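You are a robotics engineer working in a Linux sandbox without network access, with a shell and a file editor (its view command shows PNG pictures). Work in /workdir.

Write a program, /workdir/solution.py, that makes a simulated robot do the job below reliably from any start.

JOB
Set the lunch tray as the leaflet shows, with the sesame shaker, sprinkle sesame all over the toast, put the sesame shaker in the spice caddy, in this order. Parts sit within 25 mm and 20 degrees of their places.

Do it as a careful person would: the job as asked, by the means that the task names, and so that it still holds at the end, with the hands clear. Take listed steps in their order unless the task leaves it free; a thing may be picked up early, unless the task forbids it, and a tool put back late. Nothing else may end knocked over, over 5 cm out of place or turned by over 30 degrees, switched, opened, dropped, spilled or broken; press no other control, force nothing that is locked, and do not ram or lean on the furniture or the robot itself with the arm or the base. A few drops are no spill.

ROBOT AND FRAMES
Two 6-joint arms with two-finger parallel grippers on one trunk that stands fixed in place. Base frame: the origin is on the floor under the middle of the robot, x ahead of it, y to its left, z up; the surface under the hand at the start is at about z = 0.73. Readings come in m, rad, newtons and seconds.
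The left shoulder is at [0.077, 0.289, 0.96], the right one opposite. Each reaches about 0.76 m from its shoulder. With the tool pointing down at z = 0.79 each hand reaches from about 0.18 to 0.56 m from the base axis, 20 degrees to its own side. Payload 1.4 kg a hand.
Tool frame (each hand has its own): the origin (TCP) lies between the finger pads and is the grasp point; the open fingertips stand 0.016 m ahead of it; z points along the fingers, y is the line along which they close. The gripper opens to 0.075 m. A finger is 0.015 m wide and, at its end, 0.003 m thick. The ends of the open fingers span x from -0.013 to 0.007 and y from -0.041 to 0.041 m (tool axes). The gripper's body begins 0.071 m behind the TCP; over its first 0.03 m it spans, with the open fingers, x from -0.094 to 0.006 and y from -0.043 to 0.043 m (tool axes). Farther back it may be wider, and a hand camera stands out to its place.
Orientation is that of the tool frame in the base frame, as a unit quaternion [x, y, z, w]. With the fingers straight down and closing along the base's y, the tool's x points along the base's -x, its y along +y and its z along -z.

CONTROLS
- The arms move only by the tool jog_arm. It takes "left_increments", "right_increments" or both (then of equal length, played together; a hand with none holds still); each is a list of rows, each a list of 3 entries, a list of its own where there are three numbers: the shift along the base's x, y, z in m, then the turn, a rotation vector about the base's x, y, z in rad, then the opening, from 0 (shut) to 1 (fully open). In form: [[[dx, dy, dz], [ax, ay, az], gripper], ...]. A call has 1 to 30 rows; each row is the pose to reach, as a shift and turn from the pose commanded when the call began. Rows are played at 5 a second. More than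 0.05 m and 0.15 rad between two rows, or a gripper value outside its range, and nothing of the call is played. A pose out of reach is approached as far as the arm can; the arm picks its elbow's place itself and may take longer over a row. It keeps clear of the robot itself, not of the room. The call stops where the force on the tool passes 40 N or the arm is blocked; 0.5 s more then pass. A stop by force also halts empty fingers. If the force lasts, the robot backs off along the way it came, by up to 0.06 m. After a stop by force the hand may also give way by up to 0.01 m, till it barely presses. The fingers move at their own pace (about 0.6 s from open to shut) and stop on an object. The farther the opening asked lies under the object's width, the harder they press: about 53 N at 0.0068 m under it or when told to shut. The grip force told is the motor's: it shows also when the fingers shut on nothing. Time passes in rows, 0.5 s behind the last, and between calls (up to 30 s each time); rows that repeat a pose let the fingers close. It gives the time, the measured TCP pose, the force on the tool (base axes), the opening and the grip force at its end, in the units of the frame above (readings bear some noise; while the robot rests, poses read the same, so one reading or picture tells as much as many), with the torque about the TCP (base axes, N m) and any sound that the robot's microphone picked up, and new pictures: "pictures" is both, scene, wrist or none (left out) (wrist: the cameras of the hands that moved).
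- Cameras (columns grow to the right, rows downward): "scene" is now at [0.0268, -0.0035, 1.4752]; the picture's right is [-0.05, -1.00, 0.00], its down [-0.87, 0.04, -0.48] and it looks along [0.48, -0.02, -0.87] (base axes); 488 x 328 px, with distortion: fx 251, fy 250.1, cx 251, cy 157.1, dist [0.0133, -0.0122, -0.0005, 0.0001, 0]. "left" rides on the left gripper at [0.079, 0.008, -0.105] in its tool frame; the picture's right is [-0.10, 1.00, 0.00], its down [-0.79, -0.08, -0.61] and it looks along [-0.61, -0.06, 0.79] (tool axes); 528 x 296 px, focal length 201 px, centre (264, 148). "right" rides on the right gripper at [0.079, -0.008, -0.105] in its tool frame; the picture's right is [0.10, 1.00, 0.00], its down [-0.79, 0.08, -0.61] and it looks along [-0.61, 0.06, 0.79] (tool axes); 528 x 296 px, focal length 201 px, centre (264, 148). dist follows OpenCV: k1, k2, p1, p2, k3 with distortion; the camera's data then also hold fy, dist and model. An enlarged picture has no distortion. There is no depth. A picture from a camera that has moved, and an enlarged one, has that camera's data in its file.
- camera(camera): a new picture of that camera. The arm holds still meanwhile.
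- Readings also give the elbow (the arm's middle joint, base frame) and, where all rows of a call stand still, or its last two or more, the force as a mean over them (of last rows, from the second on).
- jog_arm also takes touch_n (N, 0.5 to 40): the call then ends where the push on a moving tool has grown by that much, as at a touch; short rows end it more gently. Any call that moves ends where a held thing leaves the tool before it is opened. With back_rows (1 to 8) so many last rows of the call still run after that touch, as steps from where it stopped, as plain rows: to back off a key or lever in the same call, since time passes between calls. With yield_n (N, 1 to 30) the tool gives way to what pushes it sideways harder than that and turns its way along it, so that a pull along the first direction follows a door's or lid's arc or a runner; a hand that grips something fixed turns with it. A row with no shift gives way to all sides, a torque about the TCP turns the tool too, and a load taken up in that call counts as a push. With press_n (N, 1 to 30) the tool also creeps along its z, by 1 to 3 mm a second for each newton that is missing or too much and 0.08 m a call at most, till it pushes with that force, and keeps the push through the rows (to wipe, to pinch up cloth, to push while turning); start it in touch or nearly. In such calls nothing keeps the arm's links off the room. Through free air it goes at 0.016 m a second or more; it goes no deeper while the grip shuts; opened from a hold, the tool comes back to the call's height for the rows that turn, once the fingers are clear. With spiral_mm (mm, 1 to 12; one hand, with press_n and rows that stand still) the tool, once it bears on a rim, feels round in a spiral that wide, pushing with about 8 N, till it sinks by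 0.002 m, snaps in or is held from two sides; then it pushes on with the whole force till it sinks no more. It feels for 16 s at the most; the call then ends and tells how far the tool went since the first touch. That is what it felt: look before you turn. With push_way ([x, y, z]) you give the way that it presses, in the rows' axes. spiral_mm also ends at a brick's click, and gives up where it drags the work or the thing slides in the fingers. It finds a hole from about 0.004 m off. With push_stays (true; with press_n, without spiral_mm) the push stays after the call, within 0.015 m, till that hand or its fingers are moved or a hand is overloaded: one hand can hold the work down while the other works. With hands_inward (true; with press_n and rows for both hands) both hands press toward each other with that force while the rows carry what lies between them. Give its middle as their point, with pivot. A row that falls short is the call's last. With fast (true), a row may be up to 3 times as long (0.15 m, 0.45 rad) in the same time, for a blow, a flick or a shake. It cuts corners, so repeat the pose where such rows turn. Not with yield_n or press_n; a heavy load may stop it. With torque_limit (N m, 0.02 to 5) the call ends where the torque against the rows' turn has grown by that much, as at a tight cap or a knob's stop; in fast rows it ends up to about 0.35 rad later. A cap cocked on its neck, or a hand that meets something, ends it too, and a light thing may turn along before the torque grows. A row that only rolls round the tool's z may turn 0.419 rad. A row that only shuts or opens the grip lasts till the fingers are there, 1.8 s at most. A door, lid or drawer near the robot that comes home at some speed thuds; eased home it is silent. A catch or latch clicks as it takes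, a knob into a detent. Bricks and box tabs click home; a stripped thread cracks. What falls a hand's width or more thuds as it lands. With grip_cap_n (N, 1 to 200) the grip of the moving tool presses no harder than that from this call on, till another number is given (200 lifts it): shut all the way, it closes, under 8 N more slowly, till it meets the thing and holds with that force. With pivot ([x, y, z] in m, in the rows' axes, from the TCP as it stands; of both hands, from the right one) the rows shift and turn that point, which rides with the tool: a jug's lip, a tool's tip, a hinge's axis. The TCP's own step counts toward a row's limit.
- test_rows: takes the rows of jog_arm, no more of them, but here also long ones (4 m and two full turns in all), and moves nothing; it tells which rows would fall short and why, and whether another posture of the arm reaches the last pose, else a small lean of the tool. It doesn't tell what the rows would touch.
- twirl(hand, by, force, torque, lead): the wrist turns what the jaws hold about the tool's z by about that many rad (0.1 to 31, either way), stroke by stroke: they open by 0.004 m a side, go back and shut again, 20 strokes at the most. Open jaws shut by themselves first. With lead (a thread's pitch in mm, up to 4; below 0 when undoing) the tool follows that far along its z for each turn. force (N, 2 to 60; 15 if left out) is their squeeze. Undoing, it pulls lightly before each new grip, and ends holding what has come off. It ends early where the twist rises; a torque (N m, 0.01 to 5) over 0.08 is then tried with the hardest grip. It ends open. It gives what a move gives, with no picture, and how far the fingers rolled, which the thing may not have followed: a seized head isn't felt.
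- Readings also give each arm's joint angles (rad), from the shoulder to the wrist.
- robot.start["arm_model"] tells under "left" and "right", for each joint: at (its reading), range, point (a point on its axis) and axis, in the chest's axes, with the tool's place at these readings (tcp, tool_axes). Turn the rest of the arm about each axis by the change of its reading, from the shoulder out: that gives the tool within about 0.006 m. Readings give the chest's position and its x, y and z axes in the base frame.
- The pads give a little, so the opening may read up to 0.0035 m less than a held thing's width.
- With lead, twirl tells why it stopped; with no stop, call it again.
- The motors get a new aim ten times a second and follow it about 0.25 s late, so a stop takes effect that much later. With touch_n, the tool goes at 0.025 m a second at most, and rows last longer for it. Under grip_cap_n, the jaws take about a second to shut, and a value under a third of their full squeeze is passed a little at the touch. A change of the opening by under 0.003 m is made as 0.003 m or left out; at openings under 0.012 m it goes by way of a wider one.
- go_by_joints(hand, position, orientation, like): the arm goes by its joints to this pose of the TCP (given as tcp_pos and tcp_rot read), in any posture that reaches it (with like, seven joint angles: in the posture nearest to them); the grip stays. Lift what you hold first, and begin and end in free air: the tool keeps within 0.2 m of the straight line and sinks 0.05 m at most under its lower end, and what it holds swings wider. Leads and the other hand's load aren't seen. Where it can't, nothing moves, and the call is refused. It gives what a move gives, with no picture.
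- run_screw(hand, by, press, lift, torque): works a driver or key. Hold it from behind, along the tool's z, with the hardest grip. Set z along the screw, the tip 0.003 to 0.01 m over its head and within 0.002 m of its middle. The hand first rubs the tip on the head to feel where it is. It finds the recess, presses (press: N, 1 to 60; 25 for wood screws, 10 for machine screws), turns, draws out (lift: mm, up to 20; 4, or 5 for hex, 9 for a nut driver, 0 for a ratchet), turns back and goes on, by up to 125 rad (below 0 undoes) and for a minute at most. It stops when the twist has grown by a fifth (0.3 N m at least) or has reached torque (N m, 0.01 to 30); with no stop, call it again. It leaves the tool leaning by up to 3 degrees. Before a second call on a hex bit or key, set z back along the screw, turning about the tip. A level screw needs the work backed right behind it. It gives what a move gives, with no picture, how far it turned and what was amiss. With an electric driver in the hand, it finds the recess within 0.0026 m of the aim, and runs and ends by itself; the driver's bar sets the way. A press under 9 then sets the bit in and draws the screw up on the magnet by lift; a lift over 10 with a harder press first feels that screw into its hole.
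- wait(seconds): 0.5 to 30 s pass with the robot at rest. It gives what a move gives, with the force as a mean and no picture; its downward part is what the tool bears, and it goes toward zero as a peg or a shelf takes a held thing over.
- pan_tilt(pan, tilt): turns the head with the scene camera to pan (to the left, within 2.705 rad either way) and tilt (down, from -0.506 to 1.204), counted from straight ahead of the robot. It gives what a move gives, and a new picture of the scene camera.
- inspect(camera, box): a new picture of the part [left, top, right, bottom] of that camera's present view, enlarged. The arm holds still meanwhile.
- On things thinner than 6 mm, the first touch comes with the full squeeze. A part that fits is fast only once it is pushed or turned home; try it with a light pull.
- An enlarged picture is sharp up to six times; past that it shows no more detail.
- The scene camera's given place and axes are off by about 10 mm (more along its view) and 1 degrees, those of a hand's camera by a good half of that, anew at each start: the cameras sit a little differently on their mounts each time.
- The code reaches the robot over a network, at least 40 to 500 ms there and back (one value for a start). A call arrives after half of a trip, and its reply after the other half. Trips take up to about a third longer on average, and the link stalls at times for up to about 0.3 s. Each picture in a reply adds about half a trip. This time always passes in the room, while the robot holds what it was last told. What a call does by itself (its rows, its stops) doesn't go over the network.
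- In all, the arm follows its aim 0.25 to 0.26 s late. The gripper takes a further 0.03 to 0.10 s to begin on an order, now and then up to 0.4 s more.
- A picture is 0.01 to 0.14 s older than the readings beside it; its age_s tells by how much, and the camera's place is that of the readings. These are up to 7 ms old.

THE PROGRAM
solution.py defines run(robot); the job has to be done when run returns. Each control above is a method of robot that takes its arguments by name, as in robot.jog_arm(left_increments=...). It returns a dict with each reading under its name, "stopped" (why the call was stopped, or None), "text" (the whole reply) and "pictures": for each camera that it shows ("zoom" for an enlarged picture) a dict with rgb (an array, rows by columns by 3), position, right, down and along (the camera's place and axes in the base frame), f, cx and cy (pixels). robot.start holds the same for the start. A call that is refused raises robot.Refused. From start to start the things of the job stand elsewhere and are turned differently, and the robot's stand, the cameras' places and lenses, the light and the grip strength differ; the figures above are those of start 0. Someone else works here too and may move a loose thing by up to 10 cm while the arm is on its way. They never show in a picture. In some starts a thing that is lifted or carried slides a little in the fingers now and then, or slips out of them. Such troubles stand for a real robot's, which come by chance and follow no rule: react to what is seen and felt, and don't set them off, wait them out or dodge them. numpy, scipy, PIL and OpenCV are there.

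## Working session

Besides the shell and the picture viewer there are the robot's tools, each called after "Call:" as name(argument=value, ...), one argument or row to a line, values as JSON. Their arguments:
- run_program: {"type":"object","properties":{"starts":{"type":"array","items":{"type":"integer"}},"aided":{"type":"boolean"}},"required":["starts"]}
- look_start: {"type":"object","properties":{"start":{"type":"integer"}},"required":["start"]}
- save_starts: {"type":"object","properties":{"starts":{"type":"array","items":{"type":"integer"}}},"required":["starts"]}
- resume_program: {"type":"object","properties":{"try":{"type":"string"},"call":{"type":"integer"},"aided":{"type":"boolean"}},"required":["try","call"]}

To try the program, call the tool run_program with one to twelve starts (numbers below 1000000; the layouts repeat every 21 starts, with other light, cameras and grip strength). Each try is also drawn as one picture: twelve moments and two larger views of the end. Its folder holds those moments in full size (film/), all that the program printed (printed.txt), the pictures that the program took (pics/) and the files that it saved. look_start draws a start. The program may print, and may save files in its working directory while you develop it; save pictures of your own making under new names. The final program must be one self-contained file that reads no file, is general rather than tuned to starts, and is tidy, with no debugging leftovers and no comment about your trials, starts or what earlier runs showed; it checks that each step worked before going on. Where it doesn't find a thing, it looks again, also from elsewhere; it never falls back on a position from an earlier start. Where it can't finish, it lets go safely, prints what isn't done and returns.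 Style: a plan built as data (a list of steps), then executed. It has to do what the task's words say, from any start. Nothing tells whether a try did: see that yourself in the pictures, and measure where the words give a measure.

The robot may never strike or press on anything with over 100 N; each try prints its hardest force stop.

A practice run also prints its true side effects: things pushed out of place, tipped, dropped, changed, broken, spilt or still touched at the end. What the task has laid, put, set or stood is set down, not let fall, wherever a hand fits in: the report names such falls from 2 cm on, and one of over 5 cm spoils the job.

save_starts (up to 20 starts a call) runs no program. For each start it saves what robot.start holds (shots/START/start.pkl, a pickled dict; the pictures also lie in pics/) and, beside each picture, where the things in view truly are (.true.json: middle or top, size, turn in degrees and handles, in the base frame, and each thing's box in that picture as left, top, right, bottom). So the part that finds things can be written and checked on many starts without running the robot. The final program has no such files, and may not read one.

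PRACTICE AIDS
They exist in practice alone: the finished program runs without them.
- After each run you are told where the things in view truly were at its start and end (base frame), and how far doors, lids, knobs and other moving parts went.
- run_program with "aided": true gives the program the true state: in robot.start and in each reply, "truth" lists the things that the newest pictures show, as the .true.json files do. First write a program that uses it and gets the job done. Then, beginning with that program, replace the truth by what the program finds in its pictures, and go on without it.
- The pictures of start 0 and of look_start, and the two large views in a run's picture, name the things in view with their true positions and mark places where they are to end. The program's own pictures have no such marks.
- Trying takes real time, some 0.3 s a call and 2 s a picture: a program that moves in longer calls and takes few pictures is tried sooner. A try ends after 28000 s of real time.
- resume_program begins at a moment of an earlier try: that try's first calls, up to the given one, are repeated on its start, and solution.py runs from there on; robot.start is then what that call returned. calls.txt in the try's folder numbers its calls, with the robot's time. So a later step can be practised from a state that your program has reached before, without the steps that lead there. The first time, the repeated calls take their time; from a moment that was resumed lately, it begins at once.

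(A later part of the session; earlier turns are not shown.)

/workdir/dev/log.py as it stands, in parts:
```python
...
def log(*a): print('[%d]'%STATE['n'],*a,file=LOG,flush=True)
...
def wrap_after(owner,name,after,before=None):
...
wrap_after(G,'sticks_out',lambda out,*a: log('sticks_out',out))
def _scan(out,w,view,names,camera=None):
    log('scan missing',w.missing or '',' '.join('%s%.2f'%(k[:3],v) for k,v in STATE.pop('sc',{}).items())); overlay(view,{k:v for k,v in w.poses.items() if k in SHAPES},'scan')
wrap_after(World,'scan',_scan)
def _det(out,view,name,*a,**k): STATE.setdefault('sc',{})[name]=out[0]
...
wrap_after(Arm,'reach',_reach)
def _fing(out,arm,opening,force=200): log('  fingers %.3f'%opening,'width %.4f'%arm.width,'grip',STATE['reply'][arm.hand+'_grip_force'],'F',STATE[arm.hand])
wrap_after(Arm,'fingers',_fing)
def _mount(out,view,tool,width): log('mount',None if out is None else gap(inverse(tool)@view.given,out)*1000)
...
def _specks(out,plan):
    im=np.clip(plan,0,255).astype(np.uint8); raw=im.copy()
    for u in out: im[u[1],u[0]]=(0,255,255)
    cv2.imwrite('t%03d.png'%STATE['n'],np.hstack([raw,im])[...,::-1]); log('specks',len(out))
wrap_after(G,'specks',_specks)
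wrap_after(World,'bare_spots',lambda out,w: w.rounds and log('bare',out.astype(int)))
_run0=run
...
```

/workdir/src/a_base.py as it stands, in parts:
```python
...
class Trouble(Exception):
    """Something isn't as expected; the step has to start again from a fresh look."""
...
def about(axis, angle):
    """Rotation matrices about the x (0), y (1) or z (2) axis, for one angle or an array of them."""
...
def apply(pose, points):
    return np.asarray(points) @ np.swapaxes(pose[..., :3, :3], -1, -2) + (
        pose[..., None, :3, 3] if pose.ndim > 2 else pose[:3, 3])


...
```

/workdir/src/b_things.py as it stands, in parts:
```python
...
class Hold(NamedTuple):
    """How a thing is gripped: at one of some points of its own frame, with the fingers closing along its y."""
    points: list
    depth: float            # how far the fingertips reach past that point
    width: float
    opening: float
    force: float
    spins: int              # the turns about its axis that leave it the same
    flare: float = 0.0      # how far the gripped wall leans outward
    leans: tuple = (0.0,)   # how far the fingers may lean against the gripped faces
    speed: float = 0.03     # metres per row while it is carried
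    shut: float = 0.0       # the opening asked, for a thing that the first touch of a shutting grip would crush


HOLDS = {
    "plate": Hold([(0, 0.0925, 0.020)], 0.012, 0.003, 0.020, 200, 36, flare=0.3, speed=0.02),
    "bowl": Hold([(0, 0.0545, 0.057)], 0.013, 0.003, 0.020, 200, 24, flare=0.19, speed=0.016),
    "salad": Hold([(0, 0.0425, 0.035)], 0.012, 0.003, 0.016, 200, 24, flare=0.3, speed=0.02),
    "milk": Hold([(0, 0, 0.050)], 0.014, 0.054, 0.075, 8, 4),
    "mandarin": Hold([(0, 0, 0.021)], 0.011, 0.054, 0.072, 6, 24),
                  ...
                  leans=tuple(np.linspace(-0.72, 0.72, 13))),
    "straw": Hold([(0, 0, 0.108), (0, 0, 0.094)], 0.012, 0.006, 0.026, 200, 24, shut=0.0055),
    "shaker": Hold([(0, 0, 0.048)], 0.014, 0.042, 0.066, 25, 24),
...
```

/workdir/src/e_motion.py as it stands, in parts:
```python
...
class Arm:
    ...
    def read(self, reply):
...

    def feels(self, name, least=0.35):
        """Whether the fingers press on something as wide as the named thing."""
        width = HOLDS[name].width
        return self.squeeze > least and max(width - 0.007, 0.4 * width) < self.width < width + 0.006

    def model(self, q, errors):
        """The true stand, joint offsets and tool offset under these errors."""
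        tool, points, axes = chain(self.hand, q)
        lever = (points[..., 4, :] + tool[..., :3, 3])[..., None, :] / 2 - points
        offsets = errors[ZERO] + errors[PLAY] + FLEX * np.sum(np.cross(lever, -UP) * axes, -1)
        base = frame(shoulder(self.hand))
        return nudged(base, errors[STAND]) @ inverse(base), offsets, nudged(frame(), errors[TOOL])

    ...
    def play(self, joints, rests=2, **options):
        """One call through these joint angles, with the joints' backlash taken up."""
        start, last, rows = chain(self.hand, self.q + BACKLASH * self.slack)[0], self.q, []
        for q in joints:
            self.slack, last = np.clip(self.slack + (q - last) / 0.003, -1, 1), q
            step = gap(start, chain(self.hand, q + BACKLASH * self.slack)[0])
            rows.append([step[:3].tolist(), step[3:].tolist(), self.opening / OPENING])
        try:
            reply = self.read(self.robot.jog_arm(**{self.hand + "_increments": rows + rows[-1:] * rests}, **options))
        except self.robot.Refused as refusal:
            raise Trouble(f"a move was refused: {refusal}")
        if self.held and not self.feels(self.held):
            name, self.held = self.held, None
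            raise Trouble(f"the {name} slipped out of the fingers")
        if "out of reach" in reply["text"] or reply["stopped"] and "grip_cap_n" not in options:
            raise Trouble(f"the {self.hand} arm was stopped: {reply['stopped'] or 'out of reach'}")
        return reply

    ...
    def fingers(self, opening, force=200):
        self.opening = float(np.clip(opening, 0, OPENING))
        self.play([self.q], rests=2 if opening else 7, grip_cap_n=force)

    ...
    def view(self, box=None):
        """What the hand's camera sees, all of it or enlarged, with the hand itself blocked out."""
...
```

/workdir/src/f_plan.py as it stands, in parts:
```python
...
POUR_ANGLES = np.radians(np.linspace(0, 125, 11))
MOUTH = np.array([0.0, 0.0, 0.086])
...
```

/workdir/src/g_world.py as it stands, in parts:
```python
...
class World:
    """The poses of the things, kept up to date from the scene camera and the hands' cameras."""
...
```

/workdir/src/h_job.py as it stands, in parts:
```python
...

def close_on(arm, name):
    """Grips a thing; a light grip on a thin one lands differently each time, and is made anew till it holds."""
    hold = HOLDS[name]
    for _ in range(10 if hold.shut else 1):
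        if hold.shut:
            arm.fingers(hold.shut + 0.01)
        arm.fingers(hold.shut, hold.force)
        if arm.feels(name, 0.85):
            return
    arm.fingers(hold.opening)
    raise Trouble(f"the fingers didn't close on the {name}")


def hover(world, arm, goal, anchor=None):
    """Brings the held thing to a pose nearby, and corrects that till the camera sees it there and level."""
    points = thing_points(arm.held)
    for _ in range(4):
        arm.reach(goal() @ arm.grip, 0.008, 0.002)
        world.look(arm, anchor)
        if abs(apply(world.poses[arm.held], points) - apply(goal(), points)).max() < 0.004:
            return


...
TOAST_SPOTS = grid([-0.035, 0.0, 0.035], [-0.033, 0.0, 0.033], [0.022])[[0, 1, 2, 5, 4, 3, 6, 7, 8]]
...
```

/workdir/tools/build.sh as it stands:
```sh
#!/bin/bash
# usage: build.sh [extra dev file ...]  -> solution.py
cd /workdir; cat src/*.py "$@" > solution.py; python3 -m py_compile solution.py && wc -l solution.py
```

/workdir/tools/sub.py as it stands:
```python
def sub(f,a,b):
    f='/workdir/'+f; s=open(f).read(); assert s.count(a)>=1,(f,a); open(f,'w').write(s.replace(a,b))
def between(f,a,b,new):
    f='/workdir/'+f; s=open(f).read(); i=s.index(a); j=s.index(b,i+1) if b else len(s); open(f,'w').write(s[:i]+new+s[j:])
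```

View /tmp/a.png

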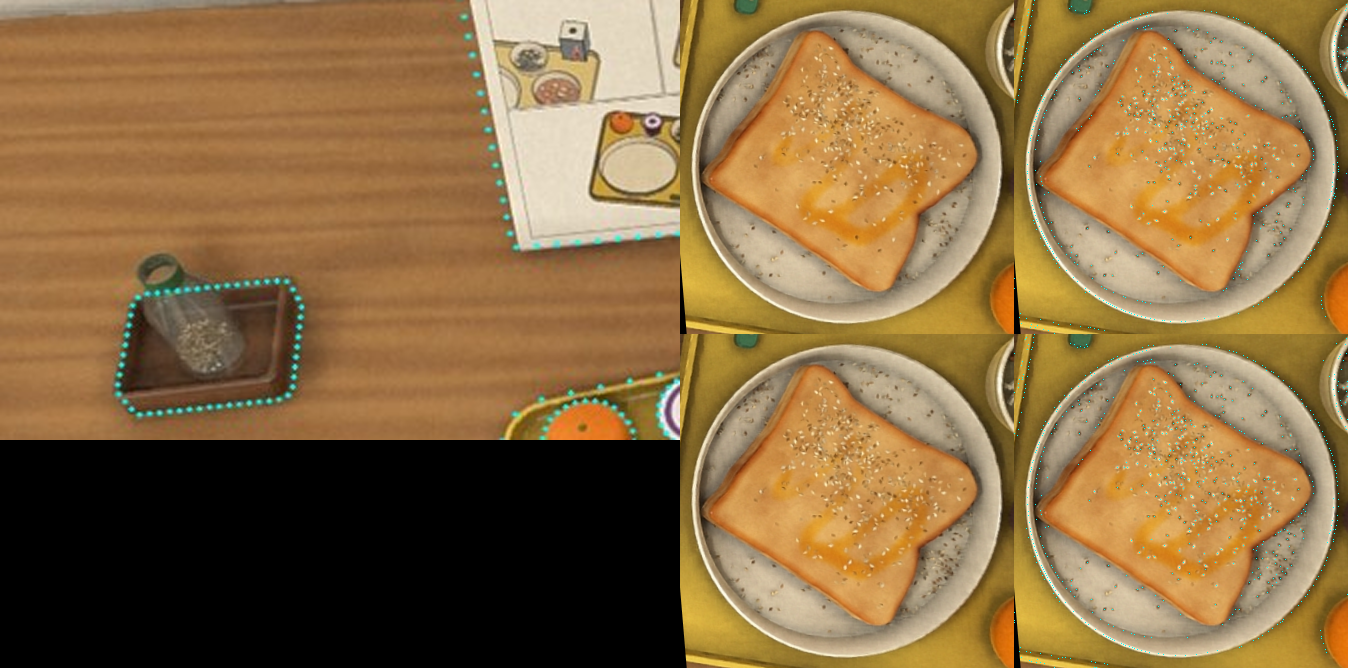

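```bash
cd /workdir; cat > /tmp/e.py <<'E'
exec(open('tools/sub.py').read())
sub('src/b_things.py','''    shut: float = 0.0       # the opening asked, for a thing that the first touch of a shutting grip would crush
''','''    frail: bool = False     # whether the first touch of a shutting grip would crush it
''')
sub('src/b_things.py','shut=0.0055','frail=True')
between('src/e_motion.py','    def feels(','    def model(','''    def feels(self, name, least=0.0):
        """Whether the fingers press on something as wide as the named thing."""
        width = HOLDS[name].width
        return self.squeeze >= least and max(width - 0.007, 0.4 * width) < self.width < width + 0.006

''')
sub('src/e_motion.py','''        if self.held and not self.feels(self.held):
''','''        if self.held and not self.feels(self.held, 0.4 * bool(reply["stopped"])):
''')
between('src/h_job.py','def close_on(','def hover(','''def close_on(arm, name):
    """Grips a thing. The fingers land up to a millimetre off their aim, so a frail one is felt for, ever narrower."""
    hold = HOLDS[name]
    for opening in hold.width + np.linspace(0.0006, -0.0004, 40) if hold.frail else [0.0]:
        if hold.frail:
            arm.fingers(opening + 0.0035)
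        arm.fingers(opening, hold.force)
        if arm.feels(name, 0.7) and not (hold.frail and arm.width > hold.width):
            return
    arm.fingers(hold.opening)
    raise Trouble(f"the fingers didn't close on the {name}")


''')
sub('src/e_motion.py','rests=2 if opening else 7','rests=1 if opening else 7')
sub('dev/log.py','''def _scan(out,w,view,names,camera=None):
''','''def _scan(out,w,view,names,camera=None):
    pickle.dump(dict(jpg=cv2.imencode('.jpg',np.clip(view.rgb,0,255).astype(np.uint8),[1,97])[1],blocked=np.packbits(view.blocked>0),pose=view.pose,f=view.f,centre=view.centre,poses=dict(w.poses),truth=dict(STATE['truth']),missing=set(w.missing)),open('s%03d.pkl'%STATE['n'],'wb'))
''')
sub('dev/log.py','''def _fing(out,arm,opening,force=200): log(''','''def _fing(out,arm,opening,force=200):
  if not 0.005<opening<0.011 or arm.squeeze>0.3: log(''')
sub('dev/log.py','''wrap_after(World,'bare_spots',lambda out,w: w.rounds and log('bare',out.astype(int)))''','''def _bare(out,w):
    if not w.rounds: return
    t=w.poses['toast']; s=STATE['specks']*0.0006+t[:2,3]-0.1; s=s[np.linalg.norm(s-w.poses['plate'][:2,3],axis=1)<0.083]; h=STATE['heading']
    sp=apply(t,TOAST_SPOTS)[:,:2]; on=(abs((s-t[:2,3])@t[:2,:2])<[0.06,0.055]).all(1)
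    log('bare',out.astype(int),'n',len(s),'on',on.sum(),'lead',(s.mean(0)-t[:2,3])@about(2,h)[:2,:2]*1000,'counts',[int((np.linalg.norm(s-p,axis=1)<0.017).sum()) for p in sp])
wrap_after(World,'bare_spots',_bare)
def _pour(out,arm,grip,spots,poses): STATE['pour']=out
wrap_after(G,'choose_pour',_pour)
def _trav(out,w,arm,g):
    if arm.held=='shaker' and STATE.get('pour') and STATE['pour'][1] is not None:
        sh=STATE['pour'][1][len(POUR_ANGLES):]; STATE['heading']=np.arctan2(sh[0,1,2],sh[0,0,2])
        log('  pour heading %.0f'%np.degrees(STATE['heading']),'mouth z',(apply(sh,MOUTH[None])[:,0,2]-w.poses['toast'][2,3]-0.02)*1000); STATE['pour']=None
wrap_after(G,'travel',_trav)''')
sub('dev/log.py',"log('specks',len(out))","STATE['specks']=out")
E
python3 /tmp/e.py; cat tools/sub.py
cat > dev/t_resume.py <<'E'
_wi=World.__init__
def _winit(self,robot):
    _wi(self,robot); self.taken={'straw','spoon'}
World.__init__=_winit
E
tools/build.sh dev/log.py
```

```text
def sub(f,a,b):
    f='/workdir/'+f; s=open(f).read(); assert s.count(a)>=1,(f,a); open(f,'w').write(s.replace(a,b))
def between(f,a,b,new):
    f='/workdir/'+f; s=open(f).read(); i=s.index(a); j=s.index(b,i+1) if b else len(s); open(f,'w').write(s[:i]+new+s[j:])
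1739 solution.py
```

Call:
run_program(
  starts=[1,2,3,4],
  aided=true,
)

```text
start 1: the program ran to its end; ended at 455 s after 281 calls; force stops 0; side effects: none; picture: runs/032_start1/film.png
truly, at the start (base frame, m): lunch tray middle [0.356, 0.016, 0.738], turned 91.0 degrees; toast plate middle [0.295, 0.332, 0.74], turned -84.0 degrees; goulash bowl middle [0.277, -0.272, 0.758], turned 10.0 degrees; sprout salad dish middle [0.424, -0.232, 0.747], turned -94.0 degrees; small milk pack middle [0.283, -0.538, 0.766], turned -42.0 degrees; mandarin middle [0.266, -0.457, 0.75], turned 178.0 degrees; grape jelly cup middle [0.625, -0.389, 0.747], turned 27.0 degrees; school spoon middle [0.463, -0.371, 0.746], turned -95.0 degrees; drinking straw middle [0.603, -0.226, 0.797], turned -68.0 degrees; sesame shaker middle [0.517, 0.245, 0.773], turned -145.0 degrees; honey toast middle [0.296, 0.332, 0.743]; caddy top [0.478, 0.384, 0.735], turned -67.0 degrees; spice caddy middle [0.478, 0.384, 0.741], turned -67.0 degrees; spoon rest middle [0.463, -0.364, 0.736], turned -95.0 degrees; school lunch leaflet middle [0.71, 0.065, 0.863], turned -81.0 degrees; straw holder middle [0.603, -0.226, 0.747], turned -68.0 degrees
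truly, at the end (base frame, m): lunch tray middle [0.356, 0.016, 0.738], turned 91.0 degrees; toast plate middle [0.321, 0.086, 0.744], turned -83.0 degrees; goulash bowl middle [0.334, -0.09, 0.762], turned 8.0 degrees; sprout salad dish middle [0.442, -0.006, 0.751], turned -94.0 degrees; small milk pack middle [0.449, -0.115, 0.77], turned 2.0 degrees; mandarin middle [0.266, -0.457, 0.75], turned 178.0 degrees; grape jelly cup middle [0.625, -0.389, 0.747], turned 27.0 degrees; school spoon middle [0.463, -0.371, 0.746], turned -95.0 degrees; drinking straw middle [0.603, -0.225, 0.798], turned -74.0 degrees; sesame shaker middle [0.517, 0.245, 0.773], turned -145.0 degrees; honey toast middle [0.322, 0.086, 0.747]; caddy top [0.478, 0.384, 0.735], turned -67.0 degrees
straw: the straw and its hole aren't both seen
straw: the straw and its hole aren't both seen
straw: the straw and its hole aren't both seen
straw: the straw and its hole aren't both seen
straw: the straw and its hole aren't both seen
Not done: stick_in straw, milk
Not done: set_thing mandarin, tray
Not done: set_thing jelly, tray
Not done: set_thing spoon, tray
Not done: sprinkle shaker, toast
Not done: set_thing shaker, caddy

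start 2: the program ran to its end; ended at 410 s after 287 calls; force stops 0; side effects: none; picture: runs/032_start2/film.png
truly, at the start (base frame, m): lunch tray middle [0.376, -0.103, 0.738], turned -92.0 degrees; toast plate middle [0.321, 0.273, 0.74], turned -90.0 degrees; goulash bowl middle [0.268, -0.386, 0.758], turned -12.0 degrees; sprout salad dish middle [0.404, -0.391, 0.747], turned -92.0 degrees; small milk pack middle [0.406, -0.497, 0.766], turned -64.0 degrees; mandarin middle [0.375, -0.59, 0.75], turned -21.0 degrees; grape jelly cup middle [0.59, -0.416, 0.747], turned 43.0 degrees; school spoon middle [0.503, -0.443, 0.746], turned -100.0 degrees; drinking straw middle [0.579, -0.337, 0.797], turned -78.0 degrees; sesame shaker middle [0.527, 0.173, 0.773], turned 4.0 degrees; honey toast middle [0.321, 0.273, 0.743]; caddy top [0.538, 0.283, 0.735], turned -99.0 degrees; spoon rest middle [0.504, -0.435, 0.736], turned -100.0 degrees; straw holder middle [0.579, -0.337, 0.747], turned -78.0 degrees; spice caddy middle [0.538, 0.283, 0.741], turned -99.0 degrees
truly, at the end (base frame, m): lunch tray middle [0.376, -0.103, 0.738], turned -92.0 degrees; toast plate middle [0.351, -0.032, 0.744], turned -92.0 degrees; goulash bowl middle [0.348, -0.208, 0.762], turned -13.0 degrees; sprout salad dish middle [0.457, -0.13, 0.751], turned -92.0 degrees; small milk pack middle [0.46, -0.241, 0.77], turned -92.0 degrees; mandarin middle [0.375, -0.59, 0.75], turned -21.0 degrees; grape jelly cup middle [0.59, -0.416, 0.747], turned 43.0 degrees; school spoon middle [0.503, -0.443, 0.746], turned -100.0 degrees; drinking straw middle [0.478, -0.147, 0.769], turned 38.0 degrees; sesame shaker middle [0.527, 0.173, 0.773], turned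 4.0 degrees; honey toast middle [0.35, -0.033, 0.747]; caddy top [0.538, 0.283, 0.735], turned -99.0 degrees
straw: the straw isn't found
straw: the straw isn't found
straw: the straw isn't found
straw: the straw isn't found
Not done: stick_in straw, milk
Not done: set_thing mandarin, tray
Not done: set_thing jelly, tray
Not done: set_thing spoon, tray
Not done: sprinkle shaker, toast
Not done: set_thing shaker, caddy

start 3: the program ran to its end; ended at 1106 s after 662 calls; force stops 0; side effects: ln straw is still touched; picture: runs/032_start3/film.png
truly, at the start (base frame, m): lunch tray middle [0.423, 0.075, 0.738], turned -5.0 degrees; toast plate middle [0.352, 0.397, 0.74], turned -77.0 degrees; goulash bowl middle [0.309, -0.256, 0.758], turned -57.0 degrees; sprout salad dish middle [0.478, -0.189, 0.747], turned -101.0 degrees; small milk pack middle [0.619, -0.283, 0.766], turned -35.0 degrees; mandarin middle [0.467, -0.295, 0.75], turned 15.0 degrees; grape jelly cup middle [0.491, -0.495, 0.747], turned -176.0 degrees; school spoon middle [0.543, -0.364, 0.746], turned -89.0 degrees; drinking straw middle [0.575, -0.201, 0.797], turned -86.0 degrees; sesame shaker middle [0.528, 0.283, 0.773], turned -30.0 degrees; honey toast middle [0.352, 0.396, 0.743]; caddy top [0.586, 0.422, 0.735], turned -84.0 degrees; spoon rest middle [0.543, -0.356, 0.736], turned -89.0 degrees
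truly, at the end (base frame, m): lunch tray middle [0.423, 0.075, 0.738], turned -5.0 degrees; toast plate middle [0.496, 0.1, 0.744], turned -61.0 degrees; goulash bowl middle [0.318, 0.108, 0.762], turned -60.0 degrees; sprout salad dish middle [0.392, -0.001, 0.751], turned -105.0 degrees; small milk pack middle [0.282, -0.002, 0.77], turned -6.0 degrees; mandarin middle [0.467, -0.295, 0.75], turned 15.0 degrees; grape jelly cup middle [0.491, -0.495, 0.747], turned -176.0 degrees; school spoon middle [0.543, -0.364, 0.746], turned -89.0 degrees; drinking straw middle [0.234, -0.217, 0.82], turned -96.0 degrees; sesame shaker middle [0.528, 0.283, 0.773], turned -30.0 degrees; honey toast middle [0.494, 0.096, 0.747]; caddy top [0.586, 0.422, 0.735], turned -84.0 degrees; straw holder middle [0.575, -0.201, 0.747], turned -87.0 degrees; spoon rest middle [0.543, -0.356, 0.736], turned -89.0 degrees
straw: the straw doesn't find the hole
straw: the straw doesn't find the hole
straw: the straw doesn't find the hole
straw: the straw doesn't find the hole
 g
    out=f(*a,**k)
  File "solution.py", line 1373, in travel
    arm.follow(way[1], HOLDS[arm.held].speed)
    ~~~~~~~~~~^^^^^^^^^^^^^^^^^^^^^^^^^^^^^^^
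  File "solution.py", line 769, in follow
    self.play(np.transpose([np.interp(stations, along, q) for q in path.T]), rests=2 * (k == calls - 1))
    ~~~~~~~~~^^^^^^^^^^^^^^^^^^^^^^^^^^^^^^^^^^^^^^^^^^^^^^^^^^^^^^^^^^^^^^^^^^^^^^^^^^^^^^^^^^^^^^^^^^^
  File "solution.py", line 755, in play
    raise Trouble(f"the {self.hand} arm was stopped: {reply['stopped'] or 'out of reach'}")
<run_path>.Trouble: the right arm was stopped: out of reach

start 4: the program ran to its end; ended at 484 s after 295 calls; force stops 0; side effects: none; picture: runs/032_start4/film.png
truly, at the start (base frame, m): lunch tray middle [0.389, -0.055, 0.738], turned -88.0 degrees; toast plate middle [0.355, 0.279, 0.74], turned -99.0 degrees; goulash bowl middle [0.324, -0.332, 0.758], turned -69.0 degrees; sprout salad dish middle [0.461, -0.328, 0.747], turned -88.0 degrees; small milk pack middle [0.447, -0.452, 0.766], turned 172.0 degrees; mandarin middle [0.352, -0.597, 0.75], turned 27.0 degrees; grape jelly cup middle [0.609, -0.509, 0.747], turned -65.0 degrees; school spoon middle [0.528, -0.474, 0.746], turned -100.0 degrees; drinking straw middle [0.546, -0.314, 0.797], turned -84.0 degrees; sesame shaker middle [0.599, 0.219, 0.773], turned 116.0 degrees; honey toast middle [0.356, 0.279, 0.743]; caddy top [0.605, 0.329, 0.735], turned -66.0 degrees; spoon rest middle [0.529, -0.466, 0.736], turned -100.0 degrees; straw holder middle [0.545, -0.314, 0.747], turned -84.0 degrees
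truly, at the end (base frame, m): lunch tray middle [0.389, -0.055, 0.738], turned -88.0 degrees; toast plate middle [0.35, 0.012, 0.744], turned -116.0 degrees; goulash bowl middle [0.366, -0.161, 0.762], turned -68.0 degrees; sprout salad dish middle [0.472, -0.074, 0.751], turned -88.0 degrees; small milk pack middle [0.484, -0.185, 0.77], turned -177.0 degrees; mandarin middle [0.352, -0.597, 0.75], turned 27.0 degrees; grape jelly cup middle [0.609, -0.509, 0.747], turned -65.0 degrees; school spoon middle [0.528, -0.474, 0.746], turned -100.0 degrees; drinking straw middle [0.547, -0.314, 0.797], turned -91.0 degrees; sesame shaker middle [0.599, 0.219, 0.773], turned 116.0 degrees; honey toast middle [0.35, 0.011, 0.747]; caddy top [0.605, 0.329, 0.735], turned -66.0 degrees
salad: the salad isn't where it was
straw: the straw and its hole aren't both seen
straw: the straw and its hole aren't both seen
straw: the straw and its hole aren't both seen
straw: the straw and its hole aren't both seen
straw: the straw and its hole aren't both seen
Not done: stick_in straw, milk
Not done: set_thing mandarin, tray
Not done: set_thing jelly, tray
Not done: set_thing spoon, tray
Not done: sprinkle shaker, toast
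Not done: set_thing shaker, caddy
```

```bash
cd /workdir; for s in 1 2 4; do echo "== $s"; sed -n '/TAKE straw/,$p' runs/032_start$s/log.txt | cut -c1-200 | head -17; done; echo "== 3";  sed -n '/TAKE straw/,$p' runs/032_start3/log.txt | cut -c1-200 | head -40
```

```text
== 1
[167] TAKE straw right tilt 34 at [ -3.1   0.  110.8] cpu 13
[170] look r straw d [ 1  0  1  1 -5  2] jel 0.96/25 str 1.00/37 | straw pos [ 616.6 -240.4  735.1] tilt 0.1 TRUE [0.603, -0.226, 0.797] z0 0.735 tilt 0 yaw -68.0
[172] look r straw d [0 0 0 1 0 0] jel 1.00/21 str 1.00/37 | straw pos [ 617.4 -240.9  735.1] tilt 0.1 TRUE [0.603, -0.226, 0.797] z0 0.735 tilt 0 yaw -68.0
[175]   reach err [-0.4 -0.9 -3.  -1.3 -1.7  2.9] F [-2.8 -0.2 -1. ]
[180]   fingers 0.007 width 0.0057 grip 0.5 F [-4.   0.2  0.1]
[192]   fingers 0.006 width 0.0059 grip 0.9 F [-1.2 -1.   0.7]
[195] look r None d [ 0  0  0  1  1 -1] jel 0.91/32 str 0.96/49 | straw pos [ 607.1 -240.4  776.8] tilt 5.0 TRUE [0.603, -0.225, 0.798] z0 0.735 tilt 0 yaw -74.0
[198] look r None d [ 0  0  0  1 -1  1] jel 1.00/14 str 0.92/48 | straw pos [ 616.7 -240.7  777.3] tilt 0.4 TRUE [0.603, -0.225, 0.798] z0 0.735 tilt 0 yaw -74.0
[200]   travel heights [47.3 88. ] cost 0.50
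[201] look r milk d [ 0  0  1 -2 -3  0] tra 1.00/19 mil 1.00/16 jel 0.81/42 sal 1.00/12 str 0.06/50 | straw pos [ 462.7 -129.   819.6] tilt 0.1 TRUE [0.603, -0.225, 0.798] z0 0.735 tilt 0 yaw -74.0
[204] look r milk d [ 0  0  0  0 -1  2] tra 1.00/21 mil 1.00/17 jel 0.76/41 sal 1.00/12 str 0.06/50 | straw pos [ 462.1 -129.2  818.3] tilt 0.1 TRUE [0.603, -0.225, 0.798] z0 0.735 tilt 0 yaw -74.0
[205] TROUBLE the straw and its hole aren't both seen
[207]   travel heights [88.3 12. ] cost 0.48
[213] scan missing  tra0.77 lea1.00 pla0.94 toa0.76 bow0.78 mil0.85 jel0.80 man0.65 sal0.96 spo1.00 cad0.88 sha0.58
[215]   travel heights [12. 88.] cost 0.47
[216] look r milk d [ 0  1  2  4 -6  3] tra 1.00/39 pla 1.00/9 mil 1.00/16 jel 0.78/9 sal 1.00/23 cad 1.00/25 sha 1.00/16 str 0.00/48 | straw pos [ 459.3 -125.8  818.4] tilt 0.6 TRUE [0.603, -0.225, 0
[218] look r milk d [0 0 0 0 0 0] tra 1.00/39 pla 1.00/6 mil 1.00/16 jel 0.88/16 sal 1.00/23 cad 0.95/22 sha 1.00/16 str 0.00/48 | straw pos [ 463.2 -127.4  818.3] tilt 0.4 TRUE [0.603, -0.225, 0.798]
== 2
[154] TAKE straw right tilt 12 at [  0.   -0.1 112.1] cpu 12
[157] look r straw d [ 0 -1  0 -3 -2 -1] tra 0.44/27 bow 0.54/24 mil 1.00/13 jel 1.00/40 sal 0.50/6 spo 1.00/41 str 0.88/16 | straw pos [ 599.7 -331.3  735. ] tilt 0.0 TRUE [0.579, -0.337, 0.797] z0 0
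[161] look r straw d [0 0 0 1 1 0] tra 0.33/27 bow 0.56/25 mil 0.93/15 jel 1.00/40 spo 1.00/42 str 0.81/16 | straw pos [ 599.6 -331.9  735. ] tilt 0.0 TRUE [0.579, -0.337, 0.797] z0 0.735 tilt 0 yaw -
[168]   fingers 0.007 width 0.0063 grip 0.4 F [ 3.4  0.8 -0.1]
[188]   fingers 0.006 width 0.0057 grip 0.7 F [-0.1  1.   0.2]
[192] look r None d [0 0 0 0 0 1] tra 0.19/21 bow 0.59/32 mil 0.86/28 jel 1.00/39 spo 1.00/41 str 1.00/12 | straw pos [ 596.4 -332.7  776.8] tilt 0.5 TRUE [0.576, -0.337, 0.839] z0 0.777 tilt 1 yaw -8
[194]   travel heights [47. 88.] cost 0.50
[195] look r milk d [ 1  0  0 -3 -3 -1] tra 0.91/46 pla 1.00/11 bow 0.89/45 mil 0.95/44 sal 1.00/11 str 0.83/12 | straw pos [ 475.3 -235.8  820.4] tilt 0.3 TRUE [0.457, -0.242, 0.885] z0 0.822 tilt 1 
[197] look r milk d [0 0 0 0 2 1] tra 0.89/45 pla 0.92/12 bow 0.84/49 mil 0.95/44 sal 1.00/9 str 0.83/12 | straw pos [ 478.3 -234.9  818.6] tilt 0.4 TRUE [0.459, -0.241, 0.882] z0 0.82 tilt 1 yaw -83.
[198] end [-12.9  -0.9] model tip [-1.3  1.4 84.2] F [-3.4 -0.9 -1.1] TRUE [0.459, -0.241, 0.882] z0 0.82 tilt 1 yaw -83.0
[200] end [5.2 3.1] model tip [ 5.7 -8.9 74.5] F [1.  0.6 1.4] TRUE [0.466, -0.251, 0.873] z0 0.81 tilt 1 yaw -84.0
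[202] end [11.  -5.7] model tip [ -2.7 -12.8  75.3] F [ 0.8 -0.3 -1.5] TRUE [0.458, -0.254, 0.873] z0 0.81 tilt 2 yaw -85.0
[204] end [-2.   2.8] model tip [ 3.7 -4.4 79. ] F [-2.8 -1.7 -0.4] TRUE [0.464, -0.246, 0.877] z0 0.815 tilt 2 yaw -85.0
[206] end [-1.   3.1] model tip [ 4.1 -4.6 75.7] F [1.6 0.7 0.5] TRUE [0.464, -0.247, 0.874] z0 0.811 tilt 1 yaw -85.0
[208] end [ 7.2 -3.7] model tip [ -0.6 -10.8  75.5] F [2.6 0.8 0.8] TRUE [0.461, -0.253, 0.873] z0 0.811 tilt 2 yaw -86.0
[210] end [3.6 2.8] model tip [ 4.9 -7.7 76.1] F [ 4.1  0.8 -0.3] TRUE [0.465, -0.249, 0.874] z0 0.811 tilt 2 yaw -87.0
[212] end [ 4.4 -3.6] model tip [-1.  -9.3 78.8] F [-2.  -0.9 -0.5] TRUE [0.46, -0.251, 0.877] z0 0.815 tilt 2 yaw -87.0
== 4
[175] TAKE straw right tilt 12 at [  0.   -0.1 112.1] cpu 14
[178] look r straw d [ 0 -1  0 -3  1  2] tra 0.33/15 bow 0.44/9 mil 0.91/35 sal 0.12/8 spo 1.00/10 str 0.81/16 | straw pos [ 572.4 -299.5  735. ] tilt 0.0 TRUE [0.546, -0.314, 0.797] z0 0.735 tilt 0 y
[181] look r straw d [0 1 0 1 0 3] tra 0.38/16 bow 0.56/9 mil 0.77/31 sal 0.00/7 spo 1.00/10 str 0.81/16 | straw pos [ 572.2 -301.5  735. ] tilt 0.0 TRUE [0.546, -0.314, 0.797] z0 0.735 tilt 0 yaw -84
[208]   fingers 0.006 width 0.0060 grip 1.0 F [ 1.6 -0.6  0. ]
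[211]   reach err [  4.3   0.5   3.8   2.  -16.4   0.6] F [-1.9  1.1 -0.4]
[212] look r None d [ 0  0  0 -1 -1  0] tra 0.36/14 bow 0.53/17 spo 1.00/13 str 0.83/12 | straw pos [ 573.6 -299.2  773. ] tilt 1.7 TRUE [0.547, -0.314, 0.797] z0 0.735 tilt 0 yaw -91.0
[214]   travel heights [47. 88.] cost 0.49
[215] look r milk d [ 0 -1  0 -3 -1 -2] tra 0.76/46 bow 0.57/35 mil 0.95/42 sal 0.93/14 cad 0.78/9 str 0.00/12 | straw pos [ 508.2 -174.   819.1] tilt 0.5 TRUE [0.547, -0.314, 0.797] z0 0.735 tilt 0 y
[217] look r milk d [ 0  0  0 -2  2  0] tra 0.83/46 bow 0.62/37 mil 0.95/42 sal 0.93/14 cad 1.00/8 str 0.00/12 | straw pos [ 508.8 -171.2  817.8] tilt 0.0 TRUE [0.547, -0.314, 0.797] z0 0.735 tilt 0 y
[218] TROUBLE the straw and its hole aren't both seen
[220]   travel heights [88. 12.] cost 0.48
[226] scan missing {'mandarin'} tra0.75 lea1.00 pla0.94 toa0.75 bow0.74 mil0.89 jel0.85 man0.02 sal0.93 spo0.94 cad0.83 sha0.60
[228]   travel heights [14.2 88. ] cost 0.48
[229] look r milk d [ 0  0  0 -2 -1  0] tra 0.76/46 bow 0.53/36 mil 0.98/42 sal 0.93/14 cad 0.80/10 sha 0.75/4 str 0.00/12 | straw pos [ 507.  -171.7  817.6] tilt 0.2 TRUE [0.547, -0.314, 0.797] z0 0.
[231] look r milk d [ 0  0  0  1 -1  0] tra 0.72/46 bow 0.57/37 mil 1.00/43 sal 0.86/14 cad 0.80/10 sha 0.80/5 str 0.00/12 | straw pos [ 508.7 -171.2  818.3] tilt 0.2 TRUE [0.547, -0.314, 0.797] z0 0.
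[232] TROUBLE the straw and its hole aren't both seen
[234]   travel heights [88.3 12. ] cost 0.48
== 3
[161] TAKE straw right tilt 24 at [ -2.5  -0.7 111.2] cpu 12
[164] look r straw d [ 0  0  0  4 -1  0] tra 0.59/54 pla 1.00/43 str 0.79/39 cad 0.86/7 | straw pos [ 587.9 -214.6  735. ] tilt 0.0 TRUE [0.575, -0.201, 0.797] z0 0.735 tilt 0 yaw -86.0
[166] look r straw d [0 0 0 2 0 1] tra 0.66/47 pla 1.00/44 str 0.78/41 cad 1.00/5 | straw pos [ 588.3 -215.3  735. ] tilt 0.0 TRUE [0.575, -0.201, 0.797] z0 0.735 tilt 0 yaw -86.0
[198]   fingers 0.006 width 0.0057 grip 1.5 F [-1.8  0.6 -0.7]
[201] look r None d [0 0 0 0 1 1] tra 0.36/36 pla 1.00/42 str 1.00/37 | straw pos [ 586.8 -215.3  775.8] tilt 0.7 TRUE [0.575, -0.2, 0.838] z0 0.776 tilt 1 yaw -90.0
[203]   travel heights [47. 88.] cost 0.50
[204] look r milk d [ 1  0  1  1 -5 -2] tra 1.00/39 pla 1.00/23 bow 0.64/58 mil 1.00/42 man 1.00/25 sal 0.80/25 spo 0.84/37 cad 0.91/23 sha 1.00/16 str 0.97/37 | straw pos [296.1 -14.9 820.2] tilt 0.4
[206] look r milk d [ 0  0  0  1 -1  0] tra 0.97/40 pla 1.00/23 bow 0.66/58 mil 1.00/43 man 1.00/25 sal 0.83/24 spo 0.83/36 cad 0.91/23 sha 1.00/16 str 1.00/36 | straw pos [296.6 -13.2 818.3] tilt 0.5
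[207] end [-7.5 -1.9] model tip [ 2.   2.1 84. ] F [-0.2 -0.1  1. ] TRUE [0.283, -0.001, 0.882] z0 0.82 tilt 0 yaw -97.0
[209] end [ 3.4 -0.3] model tip [-3.  -0.2 75.9] F [0.4 0.4 0.3] TRUE [0.278, -0.003, 0.874] z0 0.812 tilt 1 yaw -97.0
[211] end [ 7.  -2.3] model tip [-0.9  2.5 66.2] F [-0.7 -0.3  1.6] TRUE [0.28, 0.0, 0.868] z0 0.806 tilt 2 yaw -96.0
[211] ENTER False
[215]   reach err [-1.9 -2.  -0.7 -7.4  4.8 -2.7] F [-1.2 -2.6 -1.3]
[216] look r milk d [ 0  0  0 -1  1  3] tra 1.00/38 pla 1.00/24 bow 0.60/58 mil 1.00/44 man 1.00/25 sal 0.83/24 spo 0.84/37 cad 0.91/23 sha 1.00/16 str 0.97/37 | straw pos [296.7 -13.5 819.1] tilt 0.4
[217] end [-7.6 -2.1] model tip [ 2.1  2.2 84.5] F [-1.2 -2.6 -1.3] TRUE [0.282, -0.001, 0.886] z0 0.823 tilt 2 yaw -97.0
[219] end [3.4 0.8] model tip [-2.3 -1.3 76.3] F [1.5 0.7 0.6] TRUE [0.278, -0.004, 0.878] z0 0.815 tilt 3 yaw -97.0
[221] end [ 6.3 -1.1] model tip [ 0.8  1.3 66.3] F [-3.1 -1.8  1. ] TRUE [0.281, -0.001, 0.869] z0 0.806 tilt 3 yaw -96.0
[221] ENTER False
[225]   reach err [-2.2 -1.6 -0.9 -6.4  3.5  0.3] F [ 0.5  1.2 -0.6]
[226] look r milk d [ 0  0  0 -1  1  1] tra 1.00/39 pla 1.00/22 bow 0.65/57 mil 1.00/44 man 1.00/25 sal 0.83/24 spo 0.86/37 cad 0.91/23 sha 1.00/16 str 0.95/37 | straw pos [295.6 -14.2 819.5] tilt 0.5
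[227] end [-6.4 -1.4] model tip [ 1.5  1.5 84.6] F [ 0.5  1.2 -0.6] TRUE [0.282, -0.001, 0.886] z0 0.824 tilt 3 yaw -97.0
[229] end [0.7 0.6] model tip [ 0.5 -0.7 76.3] F [0.3 1.  0.2] TRUE [0.28, -0.004, 0.879] z0 0.816 tilt 3 yaw -97.0
[231] end [5.1 1.3] model tip [-3.5 -2.  76.2] F [-1.  -2.7 -0.2] TRUE [0.277, -0.004, 0.878] z0 0.816 tilt 3 yaw -97.0
[233] end [ 0.3 -3.3] model tip [ 0.4  3.2 76.5] F [0.4 1.7 0.1] TRUE [0.28, 0.0, 0.879] z0 0.816 tilt 3 yaw -96.0
[235] end [6.2 1.1] model tip [-3.7 -2.  74.8] F [ 1.4  1.6 -1. ] TRUE [0.277, -0.004, 0.877] z0 0.814 tilt 4 yaw -96.0
[237] end [ 2.2 -0.9] model tip [-1.6  0.4 78.1] F [-1.4 -1.3 -0.7] TRUE [0.278, -0.002, 0.881] z0 0.818 tilt 3 yaw -96.0
[239] end [ 5.1 -0.8] model tip [ 2.7  1.2 66.4] F [ 0.2  0.1 -0.2] TRUE [0.282, -0.002, 0.869] z0 0.806 tilt 3 yaw -97.0
[239] ENTER False
[242] look r milk d [ 1  0  1  3 -3 -4] tra 0.97/40 pla 0.96/24 bow 0.64/58 mil 0.95/42 man 1.00/25 sal 0.81/26 spo 0.84/37 cad 0.91/23 sha 1.00/16 str 1.00/36 | straw pos [295.5 -14.3 819.1] tilt 0.7
[243] end [-6.5 -0.7] model tip [ 2.5  0.8 84.1] F [-0.3  0.4  0.7] TRUE [0.282, -0.002, 0.886] z0 0.824 tilt 3 yaw -97.0
[245] end [3.6 0.4] model tip [-1.8 -0.9 75.7] F [-1.3 -2.5 -0.5] TRUE [0.279, -0.003, 0.878] z0 0.815 tilt 4 yaw -96.0
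[247] end [ 5.1 -1.3] model tip [ 1.3  1.4 68.2] F [-1.3  0.   0.2] TRUE [0.281, -0.001, 0.87] z0 0.808 tilt 3 yaw -96.0
[247] ENTER False
[252] look r milk d [ 0  0  0 -1  1  2] tra 0.98/41 pla 0.96/23 bow 0.61/57 mil 0.96/45 man 1.00/25 sal 0.77/26 spo 0.81/37 cad 0.91/23 sha 1.00/16 str 1.00/36 | straw pos [292.9 -15.4 819.2] tilt 1.4
[253] end [-3.9 -0.7] model tip [-0.3  0.2 84.2] F [-0.6 -1.8 -1. ] TRUE [0.281, -0.002, 0.886] z0 0.824 tilt 4 yaw -97.0
[255] end [-3.1 -1.2] model tip [ 2.2  1.2 78.5] F [1. 1. 0.] TRUE [0.282, -0.002, 0.881] z0 0.818 tilt 3 yaw -97.0
[257] end [3.4 0.5] model tip [-1.9 -1.2 75.4] F [0.8 2.1 2. ] TRUE [0.279, -0.004, 0.877] z0 0.815 tilt 3 yaw -97.0
[259] end [ 5.5 -1.2] model tip [ 1.   1.2 67.2] F [-0.1  0.3  1. ] TRUE [0.282, -0.002, 0.87] z0 0.807 tilt 3 yaw -96.0
[259] ENTER False
[263] look r milk d [0 0 0 2 0 1] tra 1.00/39 pla 0.96/23 bow 0.61/57 mil 0.88/43 man 1.00/25 sal 0.77/26 spo 0.81/37 cad 0.91/23 sha 1.00/16 str 1.00/36 | straw pos [293.9 -17.7 818.8] tilt 0.8 TRUE 
```

```bash
cd /workdir; cat dev/t_fine.py; for r in 016 017 018; do echo "== $r"; tail -n +$(grep -n "^def run" runs/${r}_start1/solution.py | tail -1 | cut -d: -f1) runs/${r}_start1/solution.py | head -22 | cut -c1-200; cut -c1-160 runs/${r}_start1/printed.txt | head -34; done
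```

```text
def run(robot):
    np.set_printoptions(precision=1,suppress=True,linewidth=200); f=open('fine.txt','w')
    def meas(r):
        q=np.delete(r['right_joint angles'],2); t,p,a=chain('right',q); J=np.cross(a[:3],t[:3,3]-p[:3]).T
        q[:3]+=np.linalg.solve(J,np.array(r['right_tcp_pos'])-t[:3,3]); return q
    r=robot.jog_arm(right_increments=[[[0,0,0.01*min(k,4)],[0,0,0],0] for k in range(1,7)])
    c=meas(r); c0=c.copy(); out=[]
    def go(c1,rests=2):
        nonlocal c
        s=gap(chain('right',c)[0],chain('right',c1)[0]); c=c1
        r=robot.jog_arm(right_increments=[[s[:3].tolist(),s[3:].tolist(),0]]*rests); out.append(np.r_[c-c0,meas(r)-c0])
    for j,st in ((0,0.001),(1,0.002),(2,0.002),(3,0.003),(4,0.003)):
        for sg in [1]*10+[-1]*20+[1]*10: go(c+sg*st*np.eye(6)[j])
    np.save('fine.npy',np.array(out))
== 016
def run(robot):
    z0=robot.start['right_tcp_pos'][2]; ims=[]
    print(robot.start['right_joint angles'],robot.start['right_tcp_pos'],robot.start['right_tcp_rot'])
    for k in range(7):
        r=robot.jog_arm(right_increments=[[[0,0,-0.0015],[0,0,0],0]]+[[[0,0,-0.003],[0,0,0],0]]*4)
        p=robot.inspect(camera='right',box=[210,0,340,73])
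        t=[t for t in p['truth'] if 'drinking' in t['name']]
        print(3*k+3,'dz %.1f'%(1000*(r['right_tcp_pos'][2]-z0)),r['right_force'],r['right_width'],r['right_grip_force'],r['stopped'],[{a:b for a,b in x.items() if a in('centre','tilt','foot_top_z','br
        ims.append(p['pictures']['zoom']['rgb'][:,100:430,::-1])
    ims.append(ims[0]*0)
    cv2.imwrite('m.png',np.vstack([np.hstack(ims[:4]),np.hstack(ims[4:])]))
[0.51, 0.44, 0.0, 1.569, 0.782, 1.957, 0.716] [0.4535, -0.1208, 0.9135] [0.132, 0.958, -0.055, 0.249]
3 dz -1.0 [1.2, 0.3, 0.5] 0.0041 4.7 None [{'centre': [0.456, -0.114, 0.874], 'tilt': 2, 'foot_top_z': [0.811, 0.936]}]
6 dz -4.0 [-1.0, 0.0, 1.4] 0.0041 4.6 None [{'centre': [0.456, -0.114, 0.871], 'tilt': 2, 'foot_top_z': [0.808, 0.934]}]
9 dz -6.2 [-0.5, 0.0, 1.3] 0.0041 4.7 None [{'centre': [0.456, -0.114, 0.869], 'tilt': 2, 'foot_top_z': [0.806, 0.931]}]
12 dz -7.9 [0.4, 0.1, 2.9] 0.0041 4.7 None [{'centre': [0.458, -0.114, 0.868], 'tilt': 3, 'foot_top_z': [0.805, 0.931]}]
15 dz -9.6 [-0.1, 0.2, 5.9] 0.0041 4.5 None [{'centre': [0.46, -0.114, 0.868], 'tilt': 5, 'foot_top_z': [0.805, 0.93]}]
18 dz -11.7 [0.7, 0.3, 6.0] 0.0041 5.3 None [{'centre': [0.462, -0.114, 0.867], 'tilt': 7, 'foot_top_z': [0.805, 0.93]}]
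21 dz -13.2 [0.1, -0.9, 6.9] 0.0041 5.2 None [{'centre': [0.463, -0.115, 0.867], 'tilt': 8, 'foot_top_z': [0.805, 0.93]}]
== 017
def run(robot):
    st=dict(robot.start); st['pictures']={'right':robot.camera(camera='right')['pictures']['right']}
    class Rb:
        start=st; Refused=robot.Refused; jog_arm=staticmethod(lambda **k: keep(robot.jog_arm(**k)))
    last={}
    def keep(r): last['r']=r; return r
    arm=Arm(Rb,'right'); arm.opening=0; np.set_printoptions(precision=1,suppress=True,linewidth=200)
    arm.follow(joint_line(arm.q,arm.joints(shifted(arm.tool,0.035*UP))[0]),0.01)
    tip=apply(inverse(arm.tool),arm.tool[:3,3]-0.108*UP)
    def where(q): return apply(arm.tool_at(q),tip)
    def fine():
        q=arm.q.copy(); t,p,a=chain('right',q); J=np.cross(a[:3],t[:3,3]-p[:3]).T
        q[:3]+=np.linalg.solve(J,np.array(last['r']['right_tcp_pos'])-t[:3,3]); return q
    rng=np.random.default_rng(0); f=open('fine.txt','w')
    print('fk-tcp',(chain('right',arm.q)[0][:3,3]-last['r']['right_tcp_pos'])*1000,last['r']['right_joint angles'])
    for k in range(36):
        d=unit(rng.normal(size=3))*[0.0007,0.0015,0.003,0.006][k%4]
        q0=fine(); J=np.array([(where(arm.q+1e-4*e)-where(arm.q))/1e-4 for e in np.eye(6)[:3]]).T
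        dq=np.r_[np.linalg.solve(J,d),0,0,0]; s0=arm.slack.copy()
        arm.play([arm.q+dq*t for t in (0.3,0.7,1)],rests=3)
        q1=fine(); print(np.round(1000*np.linalg.norm(d),1),'err',(where(q1)-where(q0)-d)*1000,'dq',dq[:3]*1000,'got',(q1-q0)*1000,'slack',s0[:3],file=f)
fk-tcp [ 0.2  0.1 -0.2] [0.511, 0.421, 0.0, 1.466, 0.899, 1.962, 0.71]
== 018
def run(robot):
    np.set_printoptions(precision=1,suppress=True,linewidth=200); f=open('fine.txt','w')
    def meas(r):
        q=np.delete(r['right_joint angles'],2); t,p,a=chain('right',q); J=np.cross(a[:3],t[:3,3]-p[:3]).T
        q[:3]+=np.linalg.solve(J,np.array(r['right_tcp_pos'])-t[:3,3]); return q
    r=robot.jog_arm(right_increments=[[[0,0,0.01*min(k,4)],[0,0,0],0] for k in range(1,7)])
    c=meas(r); c0=c.copy(); out=[]
    def go(c1,rests=2):
        nonlocal c
        s=gap(chain('right',c)[0],chain('right',c1)[0]); c=c1
        r=robot.jog_arm(right_increments=[[s[:3].tolist(),s[3:].tolist(),0]]*rests); out.append(np.r_[c-c0,meas(r)-c0])
    for j,st in ((0,0.001),(1,0.002),(2,0.002),(3,0.003),(4,0.003)):
        for sg in [1]*10+[-1]*20+[1]*10: go(c+sg*st*np.eye(6)[j])
    np.save('fine.npy',np.array(out))
```

```bash
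cd /workdir; python3 - <<'E'
import numpy as np,cv2
d=np.load('runs/018_start1/fine.npy')*1000
W=1400;H=130; im=np.full((6*H,W,3),255,np.uint8)
for j in range(6):
    sc=[4,2,2,1.6,1.6,1.6][j]
    for col,k in (((0,0,255),j),((0,0,0),6+j)):
        pts=np.c_[np.arange(len(d))*7,j*H+H/2-d[:,k]*sc].astype(np.int32); cv2.polylines(im,[pts],False,col,1,cv2.LINE_AA)
    cv2.putText(im,'j%d %.1fpx/mrad'%(j,sc),(1250,j*H+14),0,0.45,(255,0,0))
cv2.imwrite('/tmp/a.png',im)
E
```

```text
(no output)
```

View /tmp/a.png

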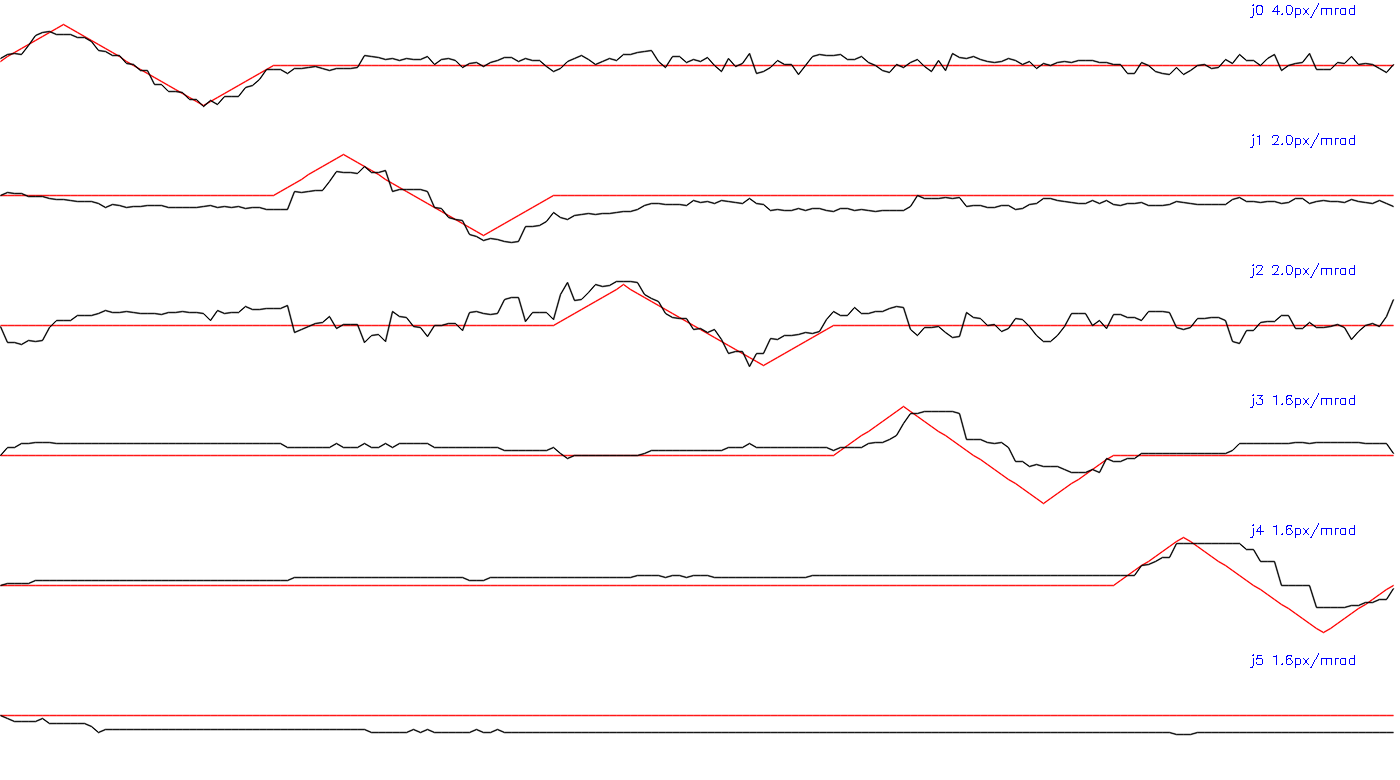

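```bash
cd /workdir; cat > dev/t_grip.py <<'E'
def run(robot):
    def go(op,dzs=(0,0)):
        r=robot.jog_arm(right_increments=[[[0,0,dz],[0,0,0],op/75] for dz in dzs],grip_cap_n=200)
        return r['right_width']*1000,r['right_grip_force'],r['stopped']
    def z():
        return [t for t in robot.inspect(camera='right',box=[220,95,308,145])['truth'] if t['name']=='drinking straw'][0]['foot_top_z'][0]*1000-735
    for trial in range(22):
        op=6.2-0.02*trial
        for k in range(20):
            go(op+3.5); w,f,s=go(op)
            if f>0.4: break
        else: print('no grip'); return
        a=go(op,[0.004,0.008,0.012,0.016,0.02,0.02,0.02]); h=z()
        print('%.1f/%.1f>%.1f/%.1f%s:%d'%(w,f,a[0],a[1],'!' if a[2] else '',h),end=' ')
        go(op if h>8 else 14,[-0.004,-0.008,-0.012,-0.016,-0.02,-0.02,-0.02])
    go(20)
E
tools/build.sh dev/t_grip.py
```

```text
1639 solution.py
```

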